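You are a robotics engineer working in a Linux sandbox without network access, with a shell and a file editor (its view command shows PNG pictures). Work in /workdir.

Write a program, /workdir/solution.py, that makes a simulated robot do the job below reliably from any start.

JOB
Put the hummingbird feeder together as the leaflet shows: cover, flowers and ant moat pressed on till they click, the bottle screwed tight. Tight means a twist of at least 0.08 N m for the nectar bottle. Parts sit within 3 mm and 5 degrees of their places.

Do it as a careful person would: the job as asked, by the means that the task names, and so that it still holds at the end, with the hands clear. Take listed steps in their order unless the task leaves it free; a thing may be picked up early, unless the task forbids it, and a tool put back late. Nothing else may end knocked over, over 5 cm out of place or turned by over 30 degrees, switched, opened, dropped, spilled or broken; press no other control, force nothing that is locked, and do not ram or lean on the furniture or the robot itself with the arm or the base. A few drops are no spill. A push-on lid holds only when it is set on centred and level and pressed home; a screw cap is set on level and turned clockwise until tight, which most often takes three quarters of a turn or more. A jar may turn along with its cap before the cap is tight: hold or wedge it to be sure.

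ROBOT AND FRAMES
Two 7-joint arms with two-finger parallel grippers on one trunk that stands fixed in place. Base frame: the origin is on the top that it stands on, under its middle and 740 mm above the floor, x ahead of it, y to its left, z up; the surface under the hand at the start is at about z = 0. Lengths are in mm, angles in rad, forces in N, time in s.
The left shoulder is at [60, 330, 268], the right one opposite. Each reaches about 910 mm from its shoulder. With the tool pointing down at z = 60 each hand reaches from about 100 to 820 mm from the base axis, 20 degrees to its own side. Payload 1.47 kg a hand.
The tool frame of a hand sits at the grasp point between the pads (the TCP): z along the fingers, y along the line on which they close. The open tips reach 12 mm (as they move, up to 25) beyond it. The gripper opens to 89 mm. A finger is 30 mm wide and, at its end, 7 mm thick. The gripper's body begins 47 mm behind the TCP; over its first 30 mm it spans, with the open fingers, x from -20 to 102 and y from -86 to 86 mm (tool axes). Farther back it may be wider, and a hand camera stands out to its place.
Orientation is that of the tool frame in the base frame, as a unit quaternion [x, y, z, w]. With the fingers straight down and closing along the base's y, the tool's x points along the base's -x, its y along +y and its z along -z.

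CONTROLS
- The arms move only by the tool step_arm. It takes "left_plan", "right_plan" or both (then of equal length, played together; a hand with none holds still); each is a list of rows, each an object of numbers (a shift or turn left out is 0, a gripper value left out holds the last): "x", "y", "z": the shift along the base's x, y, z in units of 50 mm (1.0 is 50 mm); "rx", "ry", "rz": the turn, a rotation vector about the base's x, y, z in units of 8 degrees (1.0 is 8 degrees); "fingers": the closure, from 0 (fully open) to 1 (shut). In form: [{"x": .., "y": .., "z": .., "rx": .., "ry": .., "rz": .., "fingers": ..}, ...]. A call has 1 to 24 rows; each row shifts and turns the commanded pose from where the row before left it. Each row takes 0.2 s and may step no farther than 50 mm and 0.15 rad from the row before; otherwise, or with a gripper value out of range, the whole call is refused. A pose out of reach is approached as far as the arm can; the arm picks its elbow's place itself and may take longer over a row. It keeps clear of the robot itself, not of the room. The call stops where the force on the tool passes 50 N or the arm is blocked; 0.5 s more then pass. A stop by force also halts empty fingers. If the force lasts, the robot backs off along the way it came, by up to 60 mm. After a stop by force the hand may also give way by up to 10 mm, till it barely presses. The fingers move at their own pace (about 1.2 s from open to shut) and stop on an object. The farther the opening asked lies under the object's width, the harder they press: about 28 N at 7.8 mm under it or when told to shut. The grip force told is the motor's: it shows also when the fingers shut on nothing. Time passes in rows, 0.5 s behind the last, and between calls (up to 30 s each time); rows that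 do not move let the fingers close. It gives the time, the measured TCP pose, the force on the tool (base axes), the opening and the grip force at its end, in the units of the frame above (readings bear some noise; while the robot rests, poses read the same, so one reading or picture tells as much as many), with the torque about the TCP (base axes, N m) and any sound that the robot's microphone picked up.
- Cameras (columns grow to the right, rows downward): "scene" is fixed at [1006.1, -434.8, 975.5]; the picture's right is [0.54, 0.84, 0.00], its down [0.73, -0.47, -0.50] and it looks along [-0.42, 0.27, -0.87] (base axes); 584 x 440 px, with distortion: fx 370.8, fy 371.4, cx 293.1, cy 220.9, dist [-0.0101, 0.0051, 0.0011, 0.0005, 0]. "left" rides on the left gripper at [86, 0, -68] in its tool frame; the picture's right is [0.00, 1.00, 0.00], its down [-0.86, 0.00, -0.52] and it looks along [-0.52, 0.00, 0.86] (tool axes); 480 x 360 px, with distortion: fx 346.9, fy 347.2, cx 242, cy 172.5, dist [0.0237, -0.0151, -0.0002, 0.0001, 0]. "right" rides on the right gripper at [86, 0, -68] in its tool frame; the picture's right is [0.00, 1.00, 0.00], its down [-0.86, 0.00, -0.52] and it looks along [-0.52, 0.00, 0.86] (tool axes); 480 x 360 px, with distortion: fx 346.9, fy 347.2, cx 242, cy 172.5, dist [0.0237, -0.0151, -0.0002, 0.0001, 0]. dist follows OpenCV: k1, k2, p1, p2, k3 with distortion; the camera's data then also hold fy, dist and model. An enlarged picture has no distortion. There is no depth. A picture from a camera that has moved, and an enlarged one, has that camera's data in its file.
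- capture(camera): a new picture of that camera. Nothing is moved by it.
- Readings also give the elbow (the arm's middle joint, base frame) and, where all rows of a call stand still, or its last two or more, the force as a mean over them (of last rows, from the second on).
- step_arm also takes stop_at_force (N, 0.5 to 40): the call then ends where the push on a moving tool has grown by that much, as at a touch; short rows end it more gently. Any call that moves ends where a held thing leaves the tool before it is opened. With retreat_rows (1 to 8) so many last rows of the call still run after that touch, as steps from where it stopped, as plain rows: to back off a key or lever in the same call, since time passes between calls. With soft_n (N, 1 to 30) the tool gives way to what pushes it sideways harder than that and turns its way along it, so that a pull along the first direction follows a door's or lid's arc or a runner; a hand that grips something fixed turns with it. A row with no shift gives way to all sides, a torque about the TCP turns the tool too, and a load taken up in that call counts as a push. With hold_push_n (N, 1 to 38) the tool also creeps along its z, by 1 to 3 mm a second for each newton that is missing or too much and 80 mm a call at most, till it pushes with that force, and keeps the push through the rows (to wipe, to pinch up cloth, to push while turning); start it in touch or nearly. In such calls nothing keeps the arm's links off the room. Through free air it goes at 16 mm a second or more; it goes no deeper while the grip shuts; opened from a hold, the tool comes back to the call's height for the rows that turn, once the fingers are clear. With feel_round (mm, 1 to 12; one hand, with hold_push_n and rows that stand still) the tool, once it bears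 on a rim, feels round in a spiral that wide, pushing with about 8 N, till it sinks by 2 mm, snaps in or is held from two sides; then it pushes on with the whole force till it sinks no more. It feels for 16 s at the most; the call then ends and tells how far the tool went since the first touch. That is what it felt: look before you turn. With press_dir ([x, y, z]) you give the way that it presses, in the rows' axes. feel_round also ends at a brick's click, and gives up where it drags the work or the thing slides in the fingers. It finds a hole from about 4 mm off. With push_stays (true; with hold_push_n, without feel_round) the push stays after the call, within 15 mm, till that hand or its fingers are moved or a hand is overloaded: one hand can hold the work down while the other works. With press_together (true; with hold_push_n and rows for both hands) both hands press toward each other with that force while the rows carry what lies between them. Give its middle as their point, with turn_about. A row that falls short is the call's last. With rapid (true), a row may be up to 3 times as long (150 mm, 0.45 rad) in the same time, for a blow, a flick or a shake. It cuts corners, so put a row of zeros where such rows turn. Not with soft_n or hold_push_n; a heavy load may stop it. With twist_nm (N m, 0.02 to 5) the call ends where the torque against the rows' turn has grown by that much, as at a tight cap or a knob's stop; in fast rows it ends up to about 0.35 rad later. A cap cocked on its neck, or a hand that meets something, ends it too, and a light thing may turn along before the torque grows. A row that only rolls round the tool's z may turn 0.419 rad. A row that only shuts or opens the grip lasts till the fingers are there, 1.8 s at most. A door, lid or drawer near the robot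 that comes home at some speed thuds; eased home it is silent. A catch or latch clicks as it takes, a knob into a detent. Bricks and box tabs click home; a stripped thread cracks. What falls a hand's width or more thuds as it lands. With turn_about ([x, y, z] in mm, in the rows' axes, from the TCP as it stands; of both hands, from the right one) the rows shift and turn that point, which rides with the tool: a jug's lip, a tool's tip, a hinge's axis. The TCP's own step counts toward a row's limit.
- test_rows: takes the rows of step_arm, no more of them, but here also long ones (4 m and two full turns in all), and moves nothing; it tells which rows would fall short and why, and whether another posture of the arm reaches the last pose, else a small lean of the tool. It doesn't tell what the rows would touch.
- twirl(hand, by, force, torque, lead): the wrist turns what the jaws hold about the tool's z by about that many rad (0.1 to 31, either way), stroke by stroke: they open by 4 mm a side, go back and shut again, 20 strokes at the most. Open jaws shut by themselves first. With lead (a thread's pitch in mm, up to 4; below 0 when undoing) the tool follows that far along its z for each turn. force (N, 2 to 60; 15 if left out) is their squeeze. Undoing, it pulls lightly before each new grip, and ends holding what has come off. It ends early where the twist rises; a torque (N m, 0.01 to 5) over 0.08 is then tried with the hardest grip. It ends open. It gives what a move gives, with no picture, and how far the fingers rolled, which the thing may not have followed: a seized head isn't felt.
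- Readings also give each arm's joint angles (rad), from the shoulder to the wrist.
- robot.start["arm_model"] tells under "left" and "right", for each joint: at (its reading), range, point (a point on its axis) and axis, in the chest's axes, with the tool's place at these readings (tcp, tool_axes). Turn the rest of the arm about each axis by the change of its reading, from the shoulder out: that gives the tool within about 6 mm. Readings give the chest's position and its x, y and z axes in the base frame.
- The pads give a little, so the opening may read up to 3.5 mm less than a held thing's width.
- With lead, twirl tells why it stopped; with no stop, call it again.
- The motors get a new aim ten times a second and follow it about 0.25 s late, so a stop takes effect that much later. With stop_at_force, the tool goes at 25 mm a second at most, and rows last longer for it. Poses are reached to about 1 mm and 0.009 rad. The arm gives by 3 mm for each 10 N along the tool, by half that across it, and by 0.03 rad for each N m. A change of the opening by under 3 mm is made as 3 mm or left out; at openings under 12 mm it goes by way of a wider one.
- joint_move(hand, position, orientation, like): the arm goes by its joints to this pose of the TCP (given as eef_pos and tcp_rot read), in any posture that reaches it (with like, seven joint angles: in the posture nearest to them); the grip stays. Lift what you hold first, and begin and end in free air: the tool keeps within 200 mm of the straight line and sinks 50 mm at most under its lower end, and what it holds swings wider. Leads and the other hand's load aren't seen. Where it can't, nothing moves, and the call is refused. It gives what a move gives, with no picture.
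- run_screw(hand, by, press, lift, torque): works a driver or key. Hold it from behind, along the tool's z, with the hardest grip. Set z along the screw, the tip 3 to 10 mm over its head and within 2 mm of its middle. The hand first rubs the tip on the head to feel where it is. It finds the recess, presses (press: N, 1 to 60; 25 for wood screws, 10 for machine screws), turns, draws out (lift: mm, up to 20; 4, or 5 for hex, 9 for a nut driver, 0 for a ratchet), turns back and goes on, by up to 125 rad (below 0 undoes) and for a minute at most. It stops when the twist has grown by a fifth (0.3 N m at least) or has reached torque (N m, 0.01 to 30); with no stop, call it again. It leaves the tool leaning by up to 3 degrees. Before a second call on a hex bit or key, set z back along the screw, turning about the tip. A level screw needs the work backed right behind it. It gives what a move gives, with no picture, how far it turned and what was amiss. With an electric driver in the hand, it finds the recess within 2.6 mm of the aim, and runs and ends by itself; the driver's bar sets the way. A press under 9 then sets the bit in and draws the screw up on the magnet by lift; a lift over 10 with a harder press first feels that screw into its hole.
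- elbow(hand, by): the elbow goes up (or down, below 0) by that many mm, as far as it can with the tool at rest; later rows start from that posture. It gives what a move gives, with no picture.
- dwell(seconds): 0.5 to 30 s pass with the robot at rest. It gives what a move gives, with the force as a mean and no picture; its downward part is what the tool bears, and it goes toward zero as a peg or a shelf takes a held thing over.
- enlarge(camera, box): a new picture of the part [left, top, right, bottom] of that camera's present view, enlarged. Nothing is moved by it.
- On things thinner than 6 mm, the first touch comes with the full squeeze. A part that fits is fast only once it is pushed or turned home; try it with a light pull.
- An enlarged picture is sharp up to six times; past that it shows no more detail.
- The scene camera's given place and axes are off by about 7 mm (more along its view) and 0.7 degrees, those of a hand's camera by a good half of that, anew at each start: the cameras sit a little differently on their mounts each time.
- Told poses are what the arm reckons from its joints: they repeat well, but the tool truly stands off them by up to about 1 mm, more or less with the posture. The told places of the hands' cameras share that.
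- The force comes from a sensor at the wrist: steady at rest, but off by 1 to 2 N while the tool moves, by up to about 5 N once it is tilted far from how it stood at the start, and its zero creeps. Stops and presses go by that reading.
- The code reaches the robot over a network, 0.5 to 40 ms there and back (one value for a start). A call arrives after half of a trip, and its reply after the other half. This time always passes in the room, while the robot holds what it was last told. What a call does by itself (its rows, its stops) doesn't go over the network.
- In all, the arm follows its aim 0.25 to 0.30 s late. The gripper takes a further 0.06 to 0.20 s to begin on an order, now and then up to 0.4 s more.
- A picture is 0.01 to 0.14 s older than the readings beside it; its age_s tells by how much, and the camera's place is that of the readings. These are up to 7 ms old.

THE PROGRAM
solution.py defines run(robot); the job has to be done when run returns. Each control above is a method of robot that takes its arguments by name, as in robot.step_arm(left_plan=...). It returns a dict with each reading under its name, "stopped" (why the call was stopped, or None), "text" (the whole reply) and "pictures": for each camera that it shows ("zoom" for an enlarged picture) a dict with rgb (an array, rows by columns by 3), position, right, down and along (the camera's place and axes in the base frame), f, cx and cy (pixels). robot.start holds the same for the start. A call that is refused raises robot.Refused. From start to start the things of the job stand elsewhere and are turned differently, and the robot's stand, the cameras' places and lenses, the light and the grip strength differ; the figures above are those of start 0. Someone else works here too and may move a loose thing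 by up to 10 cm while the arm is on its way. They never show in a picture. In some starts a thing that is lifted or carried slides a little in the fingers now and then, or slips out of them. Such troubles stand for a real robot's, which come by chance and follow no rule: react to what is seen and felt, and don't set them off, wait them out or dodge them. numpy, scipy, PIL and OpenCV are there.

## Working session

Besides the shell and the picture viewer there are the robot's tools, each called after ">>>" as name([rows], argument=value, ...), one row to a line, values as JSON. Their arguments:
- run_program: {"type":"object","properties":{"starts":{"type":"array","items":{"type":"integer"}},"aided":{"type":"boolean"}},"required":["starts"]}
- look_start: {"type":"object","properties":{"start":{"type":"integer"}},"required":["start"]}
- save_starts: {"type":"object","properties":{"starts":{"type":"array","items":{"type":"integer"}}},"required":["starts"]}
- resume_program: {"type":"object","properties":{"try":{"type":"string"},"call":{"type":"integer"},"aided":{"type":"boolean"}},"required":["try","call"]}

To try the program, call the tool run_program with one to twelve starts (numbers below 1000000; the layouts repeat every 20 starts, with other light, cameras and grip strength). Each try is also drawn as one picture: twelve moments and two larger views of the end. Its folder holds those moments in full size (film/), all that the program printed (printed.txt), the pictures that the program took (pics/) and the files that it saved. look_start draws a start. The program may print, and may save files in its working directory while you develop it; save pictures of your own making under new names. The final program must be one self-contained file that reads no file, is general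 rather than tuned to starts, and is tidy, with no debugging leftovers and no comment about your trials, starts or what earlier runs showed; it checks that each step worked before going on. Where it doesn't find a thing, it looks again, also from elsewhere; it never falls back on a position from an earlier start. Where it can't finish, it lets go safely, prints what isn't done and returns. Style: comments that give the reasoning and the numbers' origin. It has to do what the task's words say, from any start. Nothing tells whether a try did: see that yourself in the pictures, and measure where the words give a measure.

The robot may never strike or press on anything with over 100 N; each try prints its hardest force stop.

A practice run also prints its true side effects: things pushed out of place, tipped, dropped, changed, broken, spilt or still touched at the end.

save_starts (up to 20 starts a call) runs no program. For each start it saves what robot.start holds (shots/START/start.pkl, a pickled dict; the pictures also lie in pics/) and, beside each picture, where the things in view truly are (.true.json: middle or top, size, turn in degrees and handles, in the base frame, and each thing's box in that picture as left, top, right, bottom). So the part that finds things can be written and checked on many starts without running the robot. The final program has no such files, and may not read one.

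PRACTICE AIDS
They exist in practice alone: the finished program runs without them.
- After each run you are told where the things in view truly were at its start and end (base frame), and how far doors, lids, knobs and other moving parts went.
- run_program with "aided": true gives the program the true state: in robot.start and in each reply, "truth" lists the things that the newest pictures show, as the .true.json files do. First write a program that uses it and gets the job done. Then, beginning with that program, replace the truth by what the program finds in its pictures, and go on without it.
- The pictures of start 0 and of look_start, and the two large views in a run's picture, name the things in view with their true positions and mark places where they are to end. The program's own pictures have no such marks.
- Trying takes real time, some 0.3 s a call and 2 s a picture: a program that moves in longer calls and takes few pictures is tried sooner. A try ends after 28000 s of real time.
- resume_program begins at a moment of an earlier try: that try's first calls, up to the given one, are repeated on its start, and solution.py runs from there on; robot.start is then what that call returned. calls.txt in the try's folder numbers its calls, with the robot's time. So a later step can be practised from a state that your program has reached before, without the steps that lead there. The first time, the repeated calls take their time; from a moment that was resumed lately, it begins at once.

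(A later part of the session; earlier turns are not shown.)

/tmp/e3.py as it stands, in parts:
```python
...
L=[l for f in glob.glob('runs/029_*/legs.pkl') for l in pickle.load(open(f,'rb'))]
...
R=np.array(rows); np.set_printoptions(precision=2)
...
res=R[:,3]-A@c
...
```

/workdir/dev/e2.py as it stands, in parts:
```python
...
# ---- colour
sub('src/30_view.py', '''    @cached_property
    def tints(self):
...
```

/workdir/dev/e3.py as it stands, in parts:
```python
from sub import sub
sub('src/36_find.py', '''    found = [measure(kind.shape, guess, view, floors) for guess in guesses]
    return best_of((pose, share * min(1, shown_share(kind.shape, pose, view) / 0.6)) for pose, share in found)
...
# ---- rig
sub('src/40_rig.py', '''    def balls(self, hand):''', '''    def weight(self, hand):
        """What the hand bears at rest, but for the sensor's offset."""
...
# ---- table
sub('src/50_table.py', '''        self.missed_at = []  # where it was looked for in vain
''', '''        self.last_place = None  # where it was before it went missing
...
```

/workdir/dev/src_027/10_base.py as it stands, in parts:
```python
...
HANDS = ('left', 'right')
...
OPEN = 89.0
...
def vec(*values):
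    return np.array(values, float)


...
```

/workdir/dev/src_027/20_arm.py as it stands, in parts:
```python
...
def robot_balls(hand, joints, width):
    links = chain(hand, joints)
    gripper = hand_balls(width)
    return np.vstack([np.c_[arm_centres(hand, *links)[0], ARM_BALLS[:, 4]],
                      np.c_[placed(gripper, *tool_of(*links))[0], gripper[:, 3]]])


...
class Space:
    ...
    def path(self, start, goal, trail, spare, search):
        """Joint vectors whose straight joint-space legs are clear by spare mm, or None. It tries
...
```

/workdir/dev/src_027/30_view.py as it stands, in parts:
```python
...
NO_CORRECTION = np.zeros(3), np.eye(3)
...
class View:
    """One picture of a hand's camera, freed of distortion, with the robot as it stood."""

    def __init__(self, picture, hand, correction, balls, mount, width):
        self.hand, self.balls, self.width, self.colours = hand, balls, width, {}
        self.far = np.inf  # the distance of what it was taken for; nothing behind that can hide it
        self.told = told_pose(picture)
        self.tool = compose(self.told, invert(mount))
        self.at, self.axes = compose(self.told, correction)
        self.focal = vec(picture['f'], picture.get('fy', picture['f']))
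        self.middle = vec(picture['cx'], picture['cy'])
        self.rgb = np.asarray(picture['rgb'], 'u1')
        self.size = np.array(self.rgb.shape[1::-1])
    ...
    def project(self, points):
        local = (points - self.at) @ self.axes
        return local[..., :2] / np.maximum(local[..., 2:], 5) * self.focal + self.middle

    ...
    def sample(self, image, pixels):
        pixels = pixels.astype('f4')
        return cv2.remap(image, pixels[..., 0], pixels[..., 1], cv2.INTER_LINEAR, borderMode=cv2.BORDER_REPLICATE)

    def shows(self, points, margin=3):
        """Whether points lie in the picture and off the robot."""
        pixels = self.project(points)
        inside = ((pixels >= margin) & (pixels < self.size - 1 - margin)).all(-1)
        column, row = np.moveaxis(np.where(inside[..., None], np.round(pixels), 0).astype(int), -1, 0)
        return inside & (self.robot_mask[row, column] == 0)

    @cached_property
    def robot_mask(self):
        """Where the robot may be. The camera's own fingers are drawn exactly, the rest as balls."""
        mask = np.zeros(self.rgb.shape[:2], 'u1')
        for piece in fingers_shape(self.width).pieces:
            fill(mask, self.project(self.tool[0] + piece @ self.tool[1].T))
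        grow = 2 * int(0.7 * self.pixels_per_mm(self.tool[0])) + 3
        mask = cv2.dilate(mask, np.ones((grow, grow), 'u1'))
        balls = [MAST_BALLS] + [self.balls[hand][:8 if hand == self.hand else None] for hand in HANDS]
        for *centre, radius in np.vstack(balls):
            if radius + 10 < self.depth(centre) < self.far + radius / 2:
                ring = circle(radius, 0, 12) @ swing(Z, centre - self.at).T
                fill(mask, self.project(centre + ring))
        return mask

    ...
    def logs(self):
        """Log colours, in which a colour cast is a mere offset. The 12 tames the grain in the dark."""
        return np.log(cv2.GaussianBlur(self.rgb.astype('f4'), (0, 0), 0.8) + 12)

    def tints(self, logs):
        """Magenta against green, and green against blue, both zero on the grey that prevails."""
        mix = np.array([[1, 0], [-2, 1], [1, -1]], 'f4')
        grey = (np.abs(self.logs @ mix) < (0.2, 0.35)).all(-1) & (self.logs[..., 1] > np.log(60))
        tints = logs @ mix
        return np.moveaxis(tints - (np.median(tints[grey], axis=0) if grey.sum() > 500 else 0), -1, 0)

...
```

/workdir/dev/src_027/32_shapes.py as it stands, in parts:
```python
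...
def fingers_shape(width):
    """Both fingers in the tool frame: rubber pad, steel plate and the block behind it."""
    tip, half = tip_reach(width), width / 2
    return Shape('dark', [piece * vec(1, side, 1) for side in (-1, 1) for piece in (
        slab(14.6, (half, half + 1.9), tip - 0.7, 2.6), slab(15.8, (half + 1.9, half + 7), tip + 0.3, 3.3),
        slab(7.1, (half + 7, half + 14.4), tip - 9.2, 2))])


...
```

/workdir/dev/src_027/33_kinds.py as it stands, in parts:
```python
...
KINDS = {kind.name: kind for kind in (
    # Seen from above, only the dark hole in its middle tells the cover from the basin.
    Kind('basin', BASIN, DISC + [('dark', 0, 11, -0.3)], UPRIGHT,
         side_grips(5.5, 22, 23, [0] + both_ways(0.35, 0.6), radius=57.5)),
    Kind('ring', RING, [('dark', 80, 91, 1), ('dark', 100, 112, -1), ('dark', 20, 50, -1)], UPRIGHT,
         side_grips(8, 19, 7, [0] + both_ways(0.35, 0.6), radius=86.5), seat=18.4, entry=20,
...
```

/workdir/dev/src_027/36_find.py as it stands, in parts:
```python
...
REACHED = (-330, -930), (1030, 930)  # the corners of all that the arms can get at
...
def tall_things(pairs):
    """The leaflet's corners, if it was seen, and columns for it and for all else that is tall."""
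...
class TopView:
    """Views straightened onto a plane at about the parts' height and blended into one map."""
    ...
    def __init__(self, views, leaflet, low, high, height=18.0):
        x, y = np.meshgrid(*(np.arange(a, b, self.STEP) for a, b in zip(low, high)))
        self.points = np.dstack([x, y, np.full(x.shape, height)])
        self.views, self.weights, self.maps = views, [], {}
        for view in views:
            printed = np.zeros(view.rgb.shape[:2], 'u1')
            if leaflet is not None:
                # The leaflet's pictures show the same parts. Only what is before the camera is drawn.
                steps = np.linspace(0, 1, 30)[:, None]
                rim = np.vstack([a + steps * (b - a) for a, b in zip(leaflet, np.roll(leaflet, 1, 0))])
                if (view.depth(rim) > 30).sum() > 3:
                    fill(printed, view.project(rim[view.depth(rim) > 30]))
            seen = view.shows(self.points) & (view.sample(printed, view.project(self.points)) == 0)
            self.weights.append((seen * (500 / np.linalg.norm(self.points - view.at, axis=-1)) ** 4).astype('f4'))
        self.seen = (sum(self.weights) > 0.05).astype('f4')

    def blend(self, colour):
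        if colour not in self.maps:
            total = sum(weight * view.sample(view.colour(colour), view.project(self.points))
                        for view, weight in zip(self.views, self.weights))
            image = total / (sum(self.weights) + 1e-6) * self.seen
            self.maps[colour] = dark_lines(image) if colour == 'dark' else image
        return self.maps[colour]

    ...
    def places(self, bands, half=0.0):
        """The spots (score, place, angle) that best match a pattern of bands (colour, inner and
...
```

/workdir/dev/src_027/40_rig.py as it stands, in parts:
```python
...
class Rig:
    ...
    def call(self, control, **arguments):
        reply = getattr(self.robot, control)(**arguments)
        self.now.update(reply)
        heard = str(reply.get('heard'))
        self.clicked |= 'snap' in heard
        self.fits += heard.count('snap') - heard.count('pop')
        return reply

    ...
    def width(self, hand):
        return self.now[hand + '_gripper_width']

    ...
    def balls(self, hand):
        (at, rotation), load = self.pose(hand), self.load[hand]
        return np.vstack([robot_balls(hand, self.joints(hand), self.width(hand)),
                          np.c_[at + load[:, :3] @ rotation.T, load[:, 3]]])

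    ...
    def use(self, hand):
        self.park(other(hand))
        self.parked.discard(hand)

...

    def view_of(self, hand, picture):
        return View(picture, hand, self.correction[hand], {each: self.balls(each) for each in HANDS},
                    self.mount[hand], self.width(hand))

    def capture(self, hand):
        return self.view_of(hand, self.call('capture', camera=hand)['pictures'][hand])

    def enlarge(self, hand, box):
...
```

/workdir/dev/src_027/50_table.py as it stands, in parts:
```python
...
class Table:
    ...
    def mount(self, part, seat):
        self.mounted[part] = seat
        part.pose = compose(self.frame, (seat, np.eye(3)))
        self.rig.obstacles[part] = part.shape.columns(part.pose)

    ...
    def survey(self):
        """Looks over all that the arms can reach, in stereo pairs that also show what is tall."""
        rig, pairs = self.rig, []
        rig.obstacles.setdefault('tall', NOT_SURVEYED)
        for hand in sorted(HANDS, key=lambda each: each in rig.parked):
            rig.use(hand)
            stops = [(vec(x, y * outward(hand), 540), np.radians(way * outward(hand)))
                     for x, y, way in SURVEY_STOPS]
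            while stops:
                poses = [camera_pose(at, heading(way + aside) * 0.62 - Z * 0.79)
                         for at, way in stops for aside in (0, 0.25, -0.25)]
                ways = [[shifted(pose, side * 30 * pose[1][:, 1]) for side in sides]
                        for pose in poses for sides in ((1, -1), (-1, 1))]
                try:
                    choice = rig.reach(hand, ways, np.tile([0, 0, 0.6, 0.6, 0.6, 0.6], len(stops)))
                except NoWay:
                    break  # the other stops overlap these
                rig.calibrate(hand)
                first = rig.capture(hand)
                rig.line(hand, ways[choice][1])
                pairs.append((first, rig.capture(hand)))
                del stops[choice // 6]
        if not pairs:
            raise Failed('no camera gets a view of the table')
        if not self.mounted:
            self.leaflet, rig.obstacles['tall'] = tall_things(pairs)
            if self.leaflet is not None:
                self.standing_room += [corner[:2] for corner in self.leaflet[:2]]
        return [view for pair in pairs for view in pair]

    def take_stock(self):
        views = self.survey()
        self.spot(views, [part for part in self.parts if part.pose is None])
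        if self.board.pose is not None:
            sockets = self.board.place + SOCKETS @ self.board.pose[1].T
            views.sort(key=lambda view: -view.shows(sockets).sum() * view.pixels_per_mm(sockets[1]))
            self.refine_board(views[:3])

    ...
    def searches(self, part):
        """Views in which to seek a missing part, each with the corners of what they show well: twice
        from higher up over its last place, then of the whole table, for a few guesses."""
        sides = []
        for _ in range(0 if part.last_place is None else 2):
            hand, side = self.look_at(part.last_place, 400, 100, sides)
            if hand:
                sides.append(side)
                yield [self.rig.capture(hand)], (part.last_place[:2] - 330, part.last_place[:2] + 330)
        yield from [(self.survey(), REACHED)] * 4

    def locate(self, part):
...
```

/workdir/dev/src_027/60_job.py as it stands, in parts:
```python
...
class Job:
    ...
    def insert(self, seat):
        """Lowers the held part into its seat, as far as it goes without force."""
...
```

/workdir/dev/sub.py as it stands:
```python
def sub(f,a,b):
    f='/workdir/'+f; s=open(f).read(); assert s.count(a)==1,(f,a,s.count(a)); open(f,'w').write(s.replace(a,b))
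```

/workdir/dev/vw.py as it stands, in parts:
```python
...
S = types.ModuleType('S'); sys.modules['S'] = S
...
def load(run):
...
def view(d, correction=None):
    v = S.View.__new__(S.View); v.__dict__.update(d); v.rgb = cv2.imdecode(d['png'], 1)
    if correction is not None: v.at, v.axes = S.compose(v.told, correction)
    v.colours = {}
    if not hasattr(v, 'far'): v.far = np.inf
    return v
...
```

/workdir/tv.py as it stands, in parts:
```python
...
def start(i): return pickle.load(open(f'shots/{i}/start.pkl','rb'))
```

```bash
cd /workdir; cat >> /tmp/e3.py <<'E'
print('-----')
D=np.array([np.linalg.norm(S.robot_balls(l['hand'],l['end'],89)[:,:3]-S.robot_balls(l['hand'],l['b'],89)[:,:3],axis=1).max() for l in L])
print('ball miss',np.percentile(D[R[:,9]==0],[25,50,75,90,95,99,100]))
for i in np.argsort(-D*(R[:,9]==0))[:12]: print(round(D[i]),L[i]['b'],L[i]['end']-L[i]['b'])
print('slow ones')
for i in np.flatnonzero(ok&(res>.4)): print(L[i]['hand'][0],L[i]['a'],L[i]['b']-L[i]['a'],L[i]['end']-L[i]['b'],round(D[i]),round(R[i,1]))
print('big'); 
for i in np.argsort(R[:,0])[-30:]: print(round(R[i,0]),round(res[i],1),end='; ')
E
python3 /tmp/e3.py | sed -n '/-----/,$p'
```

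```text
-----
ball miss [ 1.98  3.67  7.49 12.16 17.1  30.87 56.19]
56 [-0.19  0.02  0.5   1.29 -0.63  1.96 -2.82] [ 0.72 -0.   -0.73  0.    0.01 -0.01 -0.01]
35 [ 1.37  0.03  0.    1.51 -0.12  1.97  1.49] [-0.44  0.    0.45  0.   -0.01  0.    0.01]
34 [ 0.85  0.04 -0.5   1.49  0.46  1.39  0.63] [-0.43 -0.    0.44  0.   -0.01 -0.    0.01]
29 [ 0.43  0.01  0.    1.68 -0.16  1.08 -1.31] [-0.37 -0.    0.37  0.   -0.01  0.    0.01]
28 [ 1.81  0.01 -0.5   1.7   0.01  1.75  2.17] [-0.35  0.    0.35 -0.   -0.    0.    0.  ]
25 [ 0.84 -0.04  0.    1.6  -0.37  1.17 -2.3 ] [-0.32 -0.    0.3  -0.    0.02 -0.   -0.01]
24 [ 1.5  -0.02 -0.5   1.52  0.    1.65  2.87] [-0.31  0.    0.3  -0.    0.01  0.   -0.01]
23 [ 0.13  0.05  0.    1.33  0.04  1.71 -0.8 ] [-0.29  0.    0.3   0.   -0.02 -0.    0.01]
23 [ 0.79 -0.03  0.    1.71 -0.42  1.42  2.5 ] [-0.29  0.    0.28 -0.    0.01  0.   -0.01]
22 [ 1.75  0.04 -0.5   1.16  0.1   1.99 -1.14] [-0.28 -0.01  0.3   0.   -0.02 -0.    0.01]
19 [ 0.69  0.04  0.    1.24  0.08  2.38 -0.31] [-0.24  0.    0.25 -0.   -0.   -0.    0.01]
19 [ 0.2   0.05  0.5   1.6   0.15  1.66 -2.25] [ 0.23 -0.   -0.24 -0.    0.01  0.   -0.  ]
slow ones
l [ 0.61 -0.19  0.01  1.57  0.64  1.72  0.82] [-1.15 -0.25 -0.01  0.41 -0.06 -0.25 -0.42] [ 0.03 -0.   -0.02  0.   -0.01 -0.01  0.01] 3 0
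l [-0.52 -0.43 -0.02  1.98  0.58  1.46  0.41] [ 1.05  0.43  0.52 -0.51 -0.61  0.48 -2.29] [-0.13 -0.01  0.12  0.    0.   -0.   -0.  ] 10 3
r [ 0.06  0.12  0.48  0.99 -0.05  2.28 -2.6 ] [ 0.48  0.16  0.02  0.19 -0.25 -0.69  0.7 ] [-0.01  0.01  0.01 -0.01 -0.    0.01  0.  ] 2 0
r [ 0.53  0.29  0.51  1.17 -0.3   1.6  -1.9 ] [ 0.18 -0.06 -0.51  0.01  0.26 -0.29  0.36] [-0.03 -0.    0.04  0.01 -0.01 -0.    0.01] 2 0
r [ 0.07 -0.17 -0.02  1.47  0.33  2.33 -0.74] [-0.13  0.08  0.52  0.29  0.08 -1.03 -0.21] [ 0.11  0.01 -0.1  -0.   -0.01  0.    0.01] 9 0
r [ 1.64 -0.56  0.06  2.09 -0.41  1.69  1.63] [-1.65  0.62  0.44 -0.35  0.44 -0.52 -2.08] [ 0.23 -0.   -0.24 -0.    0.01  0.   -0.01] 18 0
r [-0.13 -0.28 -0.01  1.74 -0.01  1.7  -0.64] [ 1.06  0.09  0.01 -0.12  0.1  -0.02 -1.23] [-0.03 -0.    0.02  0.    0.   -0.   -0.  ] 2 0
r [ 0.9  -0.19  0.02  1.62  0.09  1.68 -1.88] [-1.04 -0.14  0.48  0.58  0.49 -1.02  0.47] [ 0.02  0.   -0.01  0.   -0.01 -0.01  0.01] 2 0
big
88 -0.0; 92 -0.0; 92 0.1; 99 0.1; 158 -0.1; 209 -0.0; 304 0.0; 308 0.1; 316 0.1; 317 1.7; 318 0.4; 321 1.0; 331 0.1; 332 0.4; 333 1.1; 335 1.9; 337 0.7; 350 1.3; 360 1.3; 360 -0.0; 371 0.7; 376 -0.1; 377 0.2; 383 0.5; 388 1.7; 392 0.5; 401 1.3; 413 -0.0; 414 -5.0; 453 2.1; 
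```

```bash
cd /workdir
cat > dev/sv2.py <<'E'
"""spotting margins on the saved surveys"""
import sys,glob,os,json; sys.path.insert(0,'/workdir/dev')
from vw import *
import pickle
LAY=pickle.load(open('/workdir/dev/layouts.pkl','rb'))
def survey(run):
    f=f'/tmp/sv_{run}.pkl'
    if not os.path.exists(f):
        V,F=load(run); ds=[d for i,d in V.items() if d['t']<70 and d['far']==np.inf and abs(d['focal'][0]-347)<15 and d['hand']!='scene'][:16]
        vs=[view(d) for d in ds]; leaf=S.tall_things(list(zip(vs[::2],vs[1::2])))[0]
        pickle.dump((ds,leaf),open(f,'wb'))
    return pickle.load(open(f,'rb'))
def scene(run):
    P=f'/workdir/runs/{run}/pics/000_scene'; pic=json.load(open(P+'.json')); pic['rgb']=cv2.imread(P+'.png')[:,:,::-1].copy()
    return pic
def margins(top,lay,kinds=('bottle','board')):
    out=[]
    for k in kinds:
        K=S.KINDS[k]; T=[np.array(c[:2]) for n,c,*_ in lay if k in n]; pl=top.places(K.pattern,K.half)
        d=lambda p:min(np.linalg.norm(p[:2]-t) for t in T)
        good=[(s,d(p)) for s,p,a in pl if d(p)<(45 if k!='flower' else 20)]; bad=[s for s,p,a in pl if d(p)>=(45 if k!='flower' else 20)]
        out.append((min(good)[0] if good and k=='flower' else max(good)[0] if good else 0, max(bad,default=0), max(good)[1] if good else -1))
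    return out
RUNS=[r.split('/')[-1] for r in sorted(glob.glob('/workdir/runs/02[67]_*'))]
def lay(run): return LAY[int(run.split('start')[1])%20]
E
cat > /tmp/e4.py <<'E'
import sys; sys.path.insert(0,'/workdir/dev')
from sv2 import *
old=S.View.colour
def mk(power):
    def colour(self,name):
        if name in('pink','wood') and name not in self.colours:
            m,y=self.tints(self.logs); light=self.logs.max(-1); dark=np.percentile(light,80)-light
            g=(145/(277-np.exp(self.logs.mean(-1))))**power
            m2,y2=m*g,y*g
            self.colours[name]=np.clip(m2/.12*(m<.7)*(y>-.2)*(dark<1) if name=='pink' else (m2+2*y2-.1)/.3*(m<.1),0,1).astype('f4')
        return old(self,name)
    return colour
for run in RUNS:
    ds,leaf=survey(run); line=run[4:]
    for power in (0,.6,1):
        S.View.colour=mk(power); top=S.TopView([view(d) for d in ds],leaf,*S.REACHED)
        line+=' | '+' '.join('%.2f/%.2f'%m[:2] for m in margins(top,lay(run)))
    print(line,flush=True)
E
timeout 560 python3 /tmp/e4.py
```

```text
start0 | 0.71/0.26 0.69/0.43 | 0.71/0.46 0.74/0.45 | 0.70/0.59 0.75/0.44
start1 | 0.73/0.25 0.74/0.54 | 0.79/0.30 0.77/0.53 | 0.81/0.36 0.77/0.52Traceback (most recent call last):
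  File "/tmp/e4.py", line 17, in <module>
    line+=' | '+' '.join('%.2f/%.2f'%m[:2] for m in margins(top,lay(run)))
                                                    ~~~~~~~^^^^^^^^^^^^^^
  File "/workdir/dev/sv2.py", line 21, in margins
    good=[(s,d(p)) for s,p,a in pl if d(p)<(45 if k!='flower' else 20)]; bad=[s for s,p,a in pl if d(p)>=(45 if k!='flower' else 20)]
                                      ~^^^
  File "/workdir/dev/sv2.py", line 20, in <lambda>
    d=lambda p:min(np.linalg.norm(p[:2]-t) for t in T)
               ~~~^^^^^^^^^^^^^^^^^^^^^^^^^^^^^^^^^^^^
ValueError: min() iterable argument is empty
```

```bash
cd /workdir; python3 - <<'E'
import sys; sys.path.insert(0,'dev')
from sub import sub
sub('dev/sv2.py',"def lay(run): return LAY[int(run.split('start')[1])%20]","""def lay(run):
    L=list(LAY[int(run.split('start')[1])%20])
    for d in survey(run)[0]:
        L+=[(t['name'],t['centre']) for t in d['truth'] if 'board' in t['name'] or 'bottle' in t['name']]
    return L""")
E
timeout 560 python3 /tmp/e4.py
```

```text
start0 | 0.71/0.26 0.69/0.43 | 0.71/0.46 0.74/0.45 | 0.70/0.59 0.75/0.44
start1 | 0.73/0.25 0.74/0.54 | 0.79/0.30 0.77/0.53 | 0.81/0.36 0.77/0.52Traceback (most recent call last):
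  File "/tmp/e4.py", line 17, in <module>
    line+=' | '+' '.join('%.2f/%.2f'%m[:2] for m in margins(top,lay(run)))
                                                    ~~~~~~~^^^^^^^^^^^^^^
  File "/workdir/dev/sv2.py", line 21, in margins
    good=[(s,d(p)) for s,p,a in pl if d(p)<(45 if k!='flower' else 20)]; bad=[s for s,p,a in pl if d(p)>=(45 if k!='flower' else 20)]
                                      ~^^^
  File "/workdir/dev/sv2.py", line 20, in <lambda>
    d=lambda p:min(np.linalg.norm(p[:2]-t) for t in T)
               ~~~^^^^^^^^^^^^^^^^^^^^^^^^^^^^^^^^^^^^
ValueError: min() iterable argument is empty
```

```bash
cd /workdir; python3 - <<'E'
import sys; sys.path.insert(0,'dev')
from sub import sub
sub('dev/sv2.py',"    L=list(LAY[int(run.split('start')[1])%20])\n","    L=list(LAY[int(run.split('start')[1])%20])+([('board',(-65,-116))] if int(run.split('start')[1])%20==12 else [])\n")
sub('dev/sv2.py',"for t in T)","for t in T+[np.array([9e3,0])])")
E
timeout 570 python3 /tmp/e4.py
```

```text
start0 | 0.71/0.26 0.69/0.43 | 0.71/0.46 0.74/0.45 | 0.70/0.59 0.75/0.44
start1 | 0.73/0.25 0.74/0.54 | 0.79/0.30 0.77/0.53 | 0.81/0.36 0.77/0.52
start12 | 0.65/0.40 0.85/0.49 | 0.78/0.43 0.86/0.51 | 0.78/0.49 0.86/0.51
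start14 | 0.82/0.34 0.94/0.32 | 0.83/0.35 0.95/0.36 | 0.83/0.35 0.95/0.39
start15 | 0.74/0.20 0.89/0.29 | 0.82/0.21 0.89/0.29 | 0.86/0.23 0.89/0.29
start16 | 0.69/0.48 0.00/0.76 | 0.69/0.64 0.00/0.77 | 0.69/0.68 0.00/0.78
start17 | 0.78/0.28 0.91/0.33 | 0.83/0.30 0.91/0.32 | 0.84/0.36 0.91/0.32
start2 | 0.81/0.25 0.90/0.30 | 0.83/0.32 0.90/0.42 | 0.84/0.48 0.90/0.56
start3 | 0.69/0.42 0.00/0.77 | 0.74/0.56 0.00/0.79 | 0.75/0.58 0.00/0.80
start4 | 0.60/0.23 0.71/0.40 | 0.68/0.36 0.88/0.40 | 0.69/0.50 0.88/0.40
start5 | 0.82/0.25 0.86/0.30 | 0.86/0.27 0.86/0.30 | 0.85/0.40 0.85/0.41
start9 | 0.85/0.26 0.87/0.30 | 0.86/0.31 0.87/0.35 | 0.86/0.52 0.87/0.37
start20 | 0.70/0.45 0.68/0.49 | 0.71/0.62 0.77/0.49 | 0.71/0.62 0.79/0.49
start23 | 0.71/0.25 0.00/0.79 | 0.77/0.32 0.00/0.80 | 0.78/0.40 0.00/0.80
start26 | 0.69/0.25 0.89/0.27 | 0.74/0.52 0.89/0.33 | 0.74/0.60 0.89/0.44
start27 | 0.81/0.43 0.93/0.28 | 0.82/0.43 0.94/0.32 | 0.82/0.43 0.94/0.40
start28 | 0.41/0.47 0.00/0.24 | 0.57/0.48 0.00/0.43 | 0.65/0.48 0.00/0.53
start30 | 0.81/0.36 0.91/0.35 | 0.82/0.42 0.92/0.35 | 0.81/0.57 0.92/0.53
start31 | 0.84/0.39 0.00/0.78 | 0.84/0.41 0.00/0.83 | 0.84/0.43 0.00/0.85
start32 | 0.66/0.48 0.86/0.38 | 0.76/0.57 0.86/0.52 | 0.76/0.60 0.86/0.52
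start33 | 0.66/0.33 0.88/0.34 | 0.68/0.44 0.96/0.38 | 0.68/0.61 0.95/0.46
start36 | 0.68/0.27 0.00/0.77 | 0.68/0.31 0.00/0.78 | 0.68/0.35 0.00/0.79
start38 | 0.65/0.41 0.80/0.47 | 0.64/0.62 0.82/0.48 | 0.64/0.75 0.82/0.49
start39 | 0.82/0.37 0.85/0.30 | 0.82/0.38 0.86/0.38 | 0.82/0.51 0.86/0.46
```

```bash
cd /workdir; python3 - <<'E'
import sys; sys.path.insert(0,'dev')
from sub import sub
f='src/30_view.py'
sub(f,'''    """One picture of a hand's camera, freed of distortion, with the robot as it stood."""

    def __init__(self, picture, hand, correction, balls, mount, width):
''','''    """One picture, freed of distortion, with the robot as it stood. The scene camera has no hand."""

    def __init__(self, picture, balls, hand=None, correction=NO_CORRECTION, mount=NO_CORRECTION, width=OPEN):
''')
sub(f,"        for piece in fingers_shape(self.width).pieces:","        for piece in fingers_shape(self.width).pieces if self.hand else ():")
sub(f,'''    def tints(self, logs):''','''    @cached_property
    def unbleached(self):
        """Near zero where all three channels are almost full, so that pale tints are lost."""
        return np.clip((250 - np.exp(self.logs.min(-1))) / 50, 0.02, 1) ** 2

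    def tints(self, logs):''')
f='src/36_find.py'
sub(f,'''            total = sum(weight * view.sample(view.colour(colour), view.project(self.points))
                        for view, weight in zip(self.views, self.weights))
            image = total / (sum(self.weights) + 1e-6) * self.seen
''','''            total, weights = 0, 1e-9
            for view, weight in zip(self.views, self.weights):
                pixels = view.project(self.points)
                if colour in ('pink', 'wood'):
                    weight = weight * view.sample(view.unbleached, pixels)
                total, weights = total + weight * view.sample(view.colour(colour), pixels), weights + weight
            image = (total / weights * self.seen).astype('f4')
''')
f='src/40_rig.py'
sub(f,'''        return View(picture, hand, self.correction[hand], {each: self.balls(each) for each in HANDS},
                    self.mount[hand], self.width(hand))

    def capture(self, hand):
        return self.view_of(hand, self.call('capture', camera=hand)['pictures'][hand])
''','''        balls = {each: self.balls(each) for each in HANDS}
        if hand not in HANDS:
            return View(picture, balls)
        return View(picture, balls, hand, self.correction[hand], self.mount[hand], self.width(hand))

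    def capture(self, camera):
        return self.view_of(camera, self.call('capture', camera=camera)['pictures'][camera])
''')
sub(f,"def view_of(self, hand, picture)","def view_of(self, hand, picture)")
E
cat > /tmp/e4.py <<'E'
import sys; sys.path.insert(0,'/workdir/dev')
from sv2 import *
for run in RUNS:
    ds,leaf=survey(run); line=run[4:]; L=lay(run)
    n=int(run.split('start')[1]); st=pickle.load(open(f'shots/{n if os.path.exists(f"shots/{n}") else n%20}/start.pkl','rb'))
    sc=S.View(scene(run),{h:S.robot_balls(h,np.array(st[h+'_joint angles']),89) for h in S.HANDS})
    top=S.TopView([view(d) for d in ds]+[sc],leaf,*S.REACHED)
    line+=' | '+' '.join('%.2f/%.2f'%m[:2] for m in margins(top,L))
    if n==28:
        cv2.imwrite('v/b.png',np.hstack([(top.blend(c)*255).astype('u1') for c in ('pink','wood','grey','yellow')])); print(top.places(S.KINDS['board'].pattern,137)[:3])
    top=S.TopView([sc],leaf,*S.REACHED); top.seen=(top.weights[0]>0.003).astype('f4')
    line+=' | scene only '+' '.join('%.2f/%.2f(%.0f)'%m for m in margins(top,L,('bottle','board','flower','moat','ring','cover')))
    print(line,flush=True)
E
timeout 570 python3 /tmp/e4.py
```

```text
start0 | 0.71/0.25 0.69/0.42 | scene only 0.74/0.32(23) 0.90/0.35(25) 0.91/0.97(17) 0.83/0.46(13) 0.79/0.24(10) 0.97/0.82(6)
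start1 | 0.73/0.26 0.75/0.54 | scene only 0.76/0.49(9) 0.98/0.48(11) 0.93/0.61(5) 0.79/0.41(20) 0.70/0.39(8) 0.68/0.66(19)
start12 | 0.72/0.40 0.84/0.50 | scene only 0.58/0.36(39) 0.00/0.98(-1) 0.00/0.92(-1) 0.00/0.43(-1) 0.00/0.18(-1) 0.00/0.79(-1)
start14 | 0.82/0.31 0.93/0.32 | scene only 0.88/0.29(10) 0.95/0.34(4) 0.98/0.12(2) 0.83/0.42(3) 0.80/0.36(10) 0.81/0.80(18)
start15 | 0.74/0.20 0.88/0.29 | scene only 0.00/0.21(-1) 0.00/0.54(-1) 0.77/0.21(4) 0.00/0.42(-1) 0.82/0.41(7) 0.85/0.84(14)
start16 | 0.69/0.48 0.00/0.75 | scene only 0.90/0.38(24) 0.00/0.91(-1) 0.00/1.00(-1) 0.90/0.43(26) 0.83/0.31(25) 0.82/0.83(29)
start17 | 0.78/0.28 0.91/0.32 | scene only 0.78/0.43(20) 0.00/0.34(-1) 0.97/0.00(13) 0.93/0.46(8) 0.83/0.37(10) 0.97/0.97(0)
start2 | 0.80/0.26 0.89/0.30 | scene only 0.69/0.45(16) 0.98/0.31(17) 0.88/0.29(9) 0.78/0.59(32) 0.57/0.39(32) 0.00/0.81(-1)
start3 | 0.69/0.43 0.00/0.77 | scene only 0.44/0.34(38) 0.00/0.88(-1) 0.33/0.98(17) 0.71/0.66(14) 0.72/0.35(14) 0.68/0.63(30)
start4 | 0.65/0.23 0.66/0.32 | scene only 0.64/0.50(13) 0.62/0.38(22) 0.63/0.32(10) 0.74/0.68(33) 0.38/0.25(20) 0.00/0.65(-1)
start5 | 0.81/0.24 0.85/0.28 | scene only 0.74/0.32(42) 0.90/0.43(12) 1.00/1.00(15) 0.73/0.67(19) 0.58/0.42(23) 0.00/0.64(-1)
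start9 | 0.84/0.26 0.87/0.30 | scene only 0.91/0.24(28) 0.46/0.25(33) 0.00/1.00(-1) 0.96/0.47(28) 0.80/0.30(30) 0.97/0.99(25)
start20 | 0.70/0.42 0.68/0.48 | scene only 0.87/0.30(22) 0.87/0.32(16) 0.46/0.96(10) 0.80/0.46(8) 0.83/0.25(6) 0.96/0.83(2)
start23 | 0.71/0.25 0.00/0.79 | scene only 0.75/0.25(25) 0.00/0.91(-1) 1.00/1.00(11) 0.31/0.69(20) 0.47/0.44(16) 0.91/0.59(17)
start26 | 0.69/0.25 0.89/0.27 | scene only 0.87/0.25(18) 0.90/0.38(11) 0.87/1.00(15) 0.00/0.55(-1) 0.00/0.42(-1) 0.92/0.76(24)
start27 | 0.81/0.37 0.92/0.30 | scene only 0.86/0.50(19) 0.97/0.37(18) 0.98/0.24(16) 0.74/0.42(18) 0.73/0.33(18) 0.65/0.64(33)
[(0.6755824089050293, array([746., 210.,  18.]), np.float64(3.0518328634872276)), (0.29890573024749756, array([950., 198.,  18.]), np.float64(0.0)), (0.24371162056922913, array([ 946., -734.,   18.]), np.float64(0.0))]
start28 | 0.74/0.56 0.00/0.68 | scene only 0.84/0.25(6) 0.00/0.91(-1) 0.79/0.52(11) 0.83/0.41(9) 0.83/0.38(12) 0.90/0.76(19)
start30 | 0.81/0.38 0.87/0.34 | scene only 0.85/0.40(18) 0.95/0.49(16) 0.99/0.14(14) 0.79/0.49(11) 0.72/0.43(13) 0.72/0.66(9)
start31 | 0.84/0.39 0.00/0.77 | scene only 0.86/0.34(16) 0.00/0.90(-1) 0.00/1.00(-1) 0.78/0.54(27) 0.79/0.40(35) 0.79/0.72(44)
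start32 | 0.68/0.48 0.86/0.37 | scene only 0.83/0.16(8) 0.92/0.34(24) 0.99/0.13(11) 0.00/0.65(-1) 0.00/0.38(-1) 0.82/0.95(32)
start33 | 0.65/0.29 0.86/0.34 | scene only 0.87/0.39(12) 0.81/0.39(6) 0.87/0.36(10) 0.75/0.43(11) 0.77/0.19(24) 0.81/0.71(36)
start36 | 0.70/0.27 0.00/0.78 | scene only 0.88/0.27(6) 0.00/0.93(-1) 0.66/0.72(4) 0.92/0.41(9) 0.81/0.42(9) 0.85/0.87(14)
start38 | 0.63/0.41 0.80/0.47 | scene only 0.00/0.31(-1) 0.93/0.48(32) 0.00/0.98(-1) 0.75/0.47(29) 0.76/0.38(20) 0.96/0.70(16)
start39 | 0.81/0.37 0.85/0.30 | scene only 0.94/0.23(27) 0.79/0.21(15) 0.99/0.00(14) 0.93/0.45(16) 0.83/0.49(8) 0.97/0.97(8)
```

```bash
cd /workdir; python3 - <<'E'
import sys; sys.path.insert(0,'dev')
from sub import sub
f='src/50_table.py'
sub(f,'''        """Looks over all that the arms can reach, in stereo pairs that also show what is tall."""
''','''        """Looks over all that the arms can reach, in stereo pairs that also show what is tall. The
        last view is the scene camera's, which helps where a hand's camera is overexposed."""
''')
sub(f,'''            rig.use(hand)
            stops = [(vec(x''','''            rig.use(hand)
            scene = rig.capture('scene')  # the second time round both arms are out of its way
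            stops = [(vec(x''')
sub(f,"        return [view for pair in pairs for view in pair]\n","        return [view for pair in pairs for view in pair] + [scene]\n")
sub(f,'''        from higher up over its last place, then of the whole table, for a few guesses."""''','''        from higher up over its last place, then of the whole table for a few guesses, and last the
        scene camera's alone."""''')
sub(f,"        yield from [(self.survey(), REACHED)] * 4\n","        views = self.survey()\n        yield from [(views, REACHED)] * 3 + [(views[-1:], REACHED)] * 2\n")
f='src/36_find.py'
sub(f,"        self.seen = (sum(self.weights) > 0.05).astype('f4')","        self.seen = (sum(self.weights) > 0.05 * min(np.max(self.weights), 1)).astype('f4')")
E
dev/lg.sh 027_start32 0 900 170 | grep -v "leg<\|line<\|dwell\|fingers<\|feel<lower\|HAND\|follow" | sed -n '14,200p' | awk 'NR<=110'
```

```text
 34.8 BOARD [-66.9 -114. 27.5] -35 ['0.41', '0.39']
 45.1 SEE identify basin v21 [260.8 -204. 19.6] tilt 0.0 low 0.4 share 1.00 err [-1.2 1. -0.4] tilt 0 
 45.1 SEE identify bottle v22 [170.4 -120.4 26.9] tilt 90.4 low -0.3 share 0.99 err [-0.6 0.6 -0.1] tilt 90 
 45.1 PLAN basin ('right', 'grip 0', ([325., -225., 0.]), 0.0, False) cpu 0.2
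 51.6 SEE confirm basin v23 [261.3 -204.3 19.4] tilt 0.0 low 0.1 share 1.00 err [-0.7 0.7 -0.6] tilt 0 
 54.6 #48 feel<pick<move r [312. -177.2 65.2] tilt 0 F [-1.7 0.2 4.9] w 22.0 q7 -1.53 TOUCH
 54.6 PRINT the ring: the fingers met something on their way to the basin
 57.9 #49 feel<recover<persist r [311.7 -176.9 135.1] tilt 0 F [0.1 -0.1 -0.2] w 22.0 q7 -1.53 
 61.8 SEE identify basin v24 [298. -216.8 19.2] tilt 0.0 low 0.0 share 0.06 err [-31. 3.2 -0.8] tilt 0 LOW
 66.0 SPOT basin [323.3 -222.3 19.2] v25
 68.3 SEE identify basin v26 [327.8 -219.7 19.4] tilt 0.0 low 0.2 share 1.00 err [-1.2 0.3 -0.6] tilt 0 
 68.3 SEE identify flower v27 [321.3 -108.5 12.5] tilt 41.3 low -0.1 share 0.51 err [-2.7 -2.5 -0.5] tilt 0 LOW
 71.2 SEE identify ring v28 [358.2 -415.6 9.2] tilt 0.0 low 0.1 share 1.00 err [-0.8 0.4 -0.8] tilt 0 
 71.2 PLAN ring ('right', 'grip 0', ([327.8, -219.7, 18.4]), 0.0, True) cpu 0.2
 74.8 SEE confirm ring v29 [358.9 -415.8 9.3] tilt 0.1 low 0.1 share 1.00 err [-0.1 0.2 -0.7] tilt 0 
 78.1 #63 feel<pick<bring r [413.8 -349. 32.2] tilt 0 F [0. 0.4 -0.1] w 19.1 q7 -2.51 
 94.5 SEE identify ring v33 [328.2 -219.3 27.4] tilt 0.0 low 18.3 share 0.99 err [-0.8 0.7 -0.6] tilt 0 
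 94.5 SEE identify flower v34 [322.7 -105.4 12.3] tilt 0.0 low -0.1 share 1.00 err [-1.3 0.6 -0.7] tilt 0 
 99.2 SEE identify cover v35 [583.3 -534.2 15. ] tilt 0.0 low 0.0 share 0.99 err [0.3 -0.2 0. ] tilt 0 
 99.2 PLAN cover ('right', 'grip 0', ([328.9, -219.9, 30. ]), 0.0, True) cpu 0.1
103.4 SEE confirm cover v36 [582.6 -533.9 15.1] tilt 0.0 low 0.1 share 1.00 err [-0.4 0.1 0.1] tilt 0 
107.5 #85 feel<pick<bring r [582.2 -533.9 38.5] tilt 0 F [0. -0.5 -0.2] w 49.7 q7 -1.81 
128.4 SEE identify flower v40 [137.6 -272.8 12.3] tilt 0.0 low -0.0 share 0.99 err [0.6 0.2 -0.7] tilt 0 
128.4 PLAN flower None cpu 0.2
128.4 PLAN flower None cpu 0.5
135.8 PLAN flower ('left', 'grip 10', ([250., -75., 0.]), 0, False) cpu 0.4
143.3 SEE confirm flower v41 [137.4 -272.5 12.3] tilt 0.0 low -0.0 share 1.00 err [0.4 0.5 -0.7] tilt 0 
146.6 #114 feel<pick<move l [149.1 -264.9 37.9] tilt 14 F [-0.1 0. -0.1] w 20.5 q7 -1.92 
155.3 #120 feel<put_down<move l [259.4 -66.1 37.7] tilt 15 F [-0.3 0.1 0.9] w 13.7 q7 -1.41 
158.8 SEE identify flower v43 [323.7 -106.3 12.3] tilt 0.0 low -0.0 share 1.00 err [-0.3 -0.3 -0.7] tilt 0 
158.8 PLAN flower ('left', 'grip 1', ([345. , -180.5, 45. ]), 0.0, True) cpu 0.2
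162.5 SEE confirm flower v44 [323.8 -105.6 12.5] tilt 0.0 low 0.1 share 1.00 err [-0.2 0.4 -0.5] tilt 0 
165.8 #129 feel<pick<bring l [323.9 -103.8 40.9] tilt 14 F [-0.5 0. 0. ] w 24.5 q7 -2.24 
180.7 SEE identify flower v48 [150. 59.3 12.4] tilt 0.0 low 0.1 share 1.00 err [0. 0.3 -0.6] tilt 0 
180.7 PLAN flower ('left', 'grip 1', ([289. , -203.5, 45. ]), 0.0, True) cpu 0.2
184.6 SEE confirm flower v49 [150.2 59.3 12.3] tilt 0.0 low -0.0 share 1.00 err [0.2 0.3 -0.7] tilt 0 
187.9 #151 feel<pick<bring l [150.9 58.7 41.1] tilt 14 F [-0.4 0.2 0.1] w 24.5 q7 -0.78 
206.6 SEE identify flower v53 [40.5 -227.6 24.4] tilt 0.0 low 12.0 share 1.00 err [-0.5 0.4 -0.6] tilt 0 
206.6 BOARD [-65.8 -116.2 27.5] -35 ['0.67', '0.64']
206.6 PLAN flower None cpu 0.2
206.6 PLAN flower None cpu 0.6
213.5 PLAN flower None cpu 0.5
216.8 PLAN flower None cpu 0.6
216.8 PRINT the flowers: no hand gets at the flower
221.2 SEE identify flower v55 [249.9 -75.7 12.3] tilt 0.0 low -0.1 share 1.00 err [-0.1 0.3 -0.7] tilt 0 
221.2 PLAN flower ('left', 'grip 1', ([312.6, -259.1, 45. ]), 0.0, True) cpu 0.2
224.4 SEE confirm flower v56 [249.9 -75.8 12.5] tilt 0.0 low 0.1 share 1.00 err [-0.1 0.2 -0.5] tilt 0 
227.7 #183 feel<pick<bring l [249.5 -73.7 41.2] tilt 15 F [-0.4 0.1 0.5] w 24.5 q7 -2.23 
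246.5 SEE identify flower v60 [40.9 -227.6 24.4] tilt 0.0 low 12.0 share 1.00 err [-0.1 0.4 -0.6] tilt 0 
246.5 BOARD [-65.9 -116.1 27.5] -35 ['0.67', '0.64']
246.5 PLAN flower None cpu 0.2
246.5 PLAN flower None cpu 0.6
254.1 PLAN flower None cpu 0.6
256.5 PLAN flower None cpu 0.6
260.2 SEE identify bottle v62 [170.8 -121.1 26.9] tilt 90.6 low -0.5 share 0.89 err [-0.2 -0.1 -0.1] tilt 90 
260.2 PLAN bottle ('left', 'grip 3', ([235., -45., 0.]), None, False) cpu 0.6
265.8 SEE confirm bottle v63 [171.4 -121.6 27.3] tilt 90.6 low -0.1 share 0.89 err [0.4 -0.6 0.3] tilt 90 
270.2 #214 feel<pick<move l [173.2 -127.9 41.3] tilt 1 F [-0.5 -0.2 0.2] w 72.4 q7 0.03 
279.3 #220 feel<put_down<move l [226.8 -46.1 42.4] tilt 1 F [-0.1 0.1 -0.3] w 53.6 q7 1.77 
284.3 SEE identify flower v65 [41.1 -227.1 24.1] tilt 0.0 low 11.7 share 1.00 err [0.1 0.9 -0.9] tilt 0 
284.3 BOARD [-65.2 -112.7 27.4] -36 ['0.74', '0.92']
284.3 PLAN flower None cpu 0.2
284.3 PLAN flower None cpu 0.6
296.0 PLAN flower None cpu 0.6
298.3 PLAN flower None cpu 0.5
303.2 SEE identify moat v67 [189.1 -346.5 27.8] tilt 0.0 low -0.2 share 0.99 err [-0.9 0.5 -0.2] tilt 0 
303.2 PLAN moat ('left', 'grip 1', ([220., 90., 0.]), 0.0, False) cpu 0.2
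306.3 SEE confirm moat v68 [190. -347. 27.7] tilt 0.0 low -0.3 share 0.94 err [0. -0. -0.3] tilt 0 
309.9 #237 feel<pick<move l [190.5 -346.9 42.6] tilt 23 F [-0.4 -0.1 0.2] w 69.1 q7 -1.79 
318.6 #243 feel<put_down<move l [221. 89.7 43.7] tilt 23 F [-0.5 -0.1 -0.2] w 55.4 q7 -0.30 
324.3 SEE identify flower v70 [40.9 -227.1 24.3] tilt 0.0 low 12.0 share 1.00 err [-0.1 0.9 -0.7] tilt 0 
324.3 BOARD [-64.7 -113.9 27.4] -36 ['0.67', '0.65']
324.3 PLAN flower None cpu 0.2
324.3 PLAN flower None cpu 0.6
331.6 PLAN flower None cpu 0.5
333.9 PLAN flower None cpu 0.5
338.7 PRINT the flowers: no hand gets at the flower
343.2 SEE identify flower v72 [41. -227.6 24.4] tilt 0.0 low 12.1 share 1.00 err [0. 0.4 -0.6] tilt 0 
343.2 BOARD [-65.2 -115. 27.4] -35 ['0.67', '0.65']
343.2 PLAN flower None cpu 0.2
343.2 PLAN flower None cpu 0.7
351.0 PLAN flower None cpu 0.6
353.3 PLAN flower None cpu 0.6
357.3 SEE identify cover v74 [331.6 -220.7 45.3] tilt 0.0 low 30.3 share 0.97 err [-0.4 0.3 0.3] tilt 0 
365.6 #267 feel<sweep<shove r [258.8 -147.8 42.5] tilt 0 F [0.5 0.2 -0.4] w 88.6 q7 -1.62 
369.7 #268 feel<sweep<shove r [322.3 -211.8 41.9] tilt 0 F [0.3 0.4 -0.4] w 88.9 q7 -1.88 
372.3 SEE identify cover v75 [385.8 -276.3 45.1] tilt 0.0 low 30.1 share 0.99 err [-1.2 0.7 0.1] tilt 0 
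385.9 SEE identify flower v76 [40.9 -227.1 24.2] tilt 0.0 low 11.9 share 1.00 err [-0.1 0.9 -0.8] tilt 0 
385.9 BOARD [-79.3 -106.9 27.3] -35 ['0.79', '0.98']
385.9 PLAN flower None cpu 0.2
385.9 PLAN flower None cpu 0.6
396.6 PLAN flower None cpu 0.5
398.9 PLAN flower None cpu 0.6
408.6 #285 feel<sweep<nudge l [83.7 -193.8 40.1] tilt 55 F [0.9 0.1 1.7] w 0.0 q7 -1.66 
412.3 #286 feel<sweep<nudge l [9.7 -224.2 38.6] tilt 55 F [0.8 -0.1 0.7] w 0.0 q7 -1.66 
416.4 SEE identify flower v78 [-44.3 -254.8 18.1] tilt 4.1 low 5.5 share 0.52 err [-6.3 -7.8 -6.9] tilt 0 LOW
428.5 SEE identify cover v79 [385.9 -276.6 45.2] tilt 0.0 low 30.2 share 0.95 err [-1.1 0.4 0.2] tilt 0 
434.2 SPOT flower [-41.5 -251.8 12.3] v80
445.2 SEE identify flower v81 [-37.3 -246.5 18.6] tilt 178.2 low 6.1 share 0.80 err [0.7 0.5 -6.4] tilt 0 
445.2 PLAN flower None cpu 0.1
445.2 PLAN flower ('left', 'grip 30', ([280., -135., 0.]), None, False) cpu 1.2
458.1 SEE confirm flower v82 [-38. -247.5 19.8] tilt 179.6 low 7.4 share 0.79 err [-0. -0.5 -5.2] tilt 0 
458.1 PRINT the flowers: the flower has shifted out of this grip's reach
463.8 SEE identify flower v83 [-15.8 -248.2 12.4] tilt 0.0 low 0.0 share 0.60 err [22.2 -1.2 -12.6] tilt 0 LOW
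463.8 PRINT the flowers: the left hand finds no way there
484.9 #310 feel<recover<persist l [-117.6 -247.4 157.2] tilt 28 F [0.1 -0.4 -0.2] w 41.0 q7 0.73 
484.9 PRINT the flowers: the left hand finds no way there
504.1 #311 feel<recover<persist l [-150.3 -247.4 220.1] tilt 27 F [-0.3 0.5 0.3] w 41.0 q7 0.76 
504.1 PRINT the flowers: the left hand finds no way there
515.2 #312 feel<recover<persist l [-151.4 -247.6 220.7] tilt 27 F [0.2 0.1 0. ] w 41.0 q7 0.76 left hand out of reach, approached as far as the arm can: row 1 (row 1: the
```

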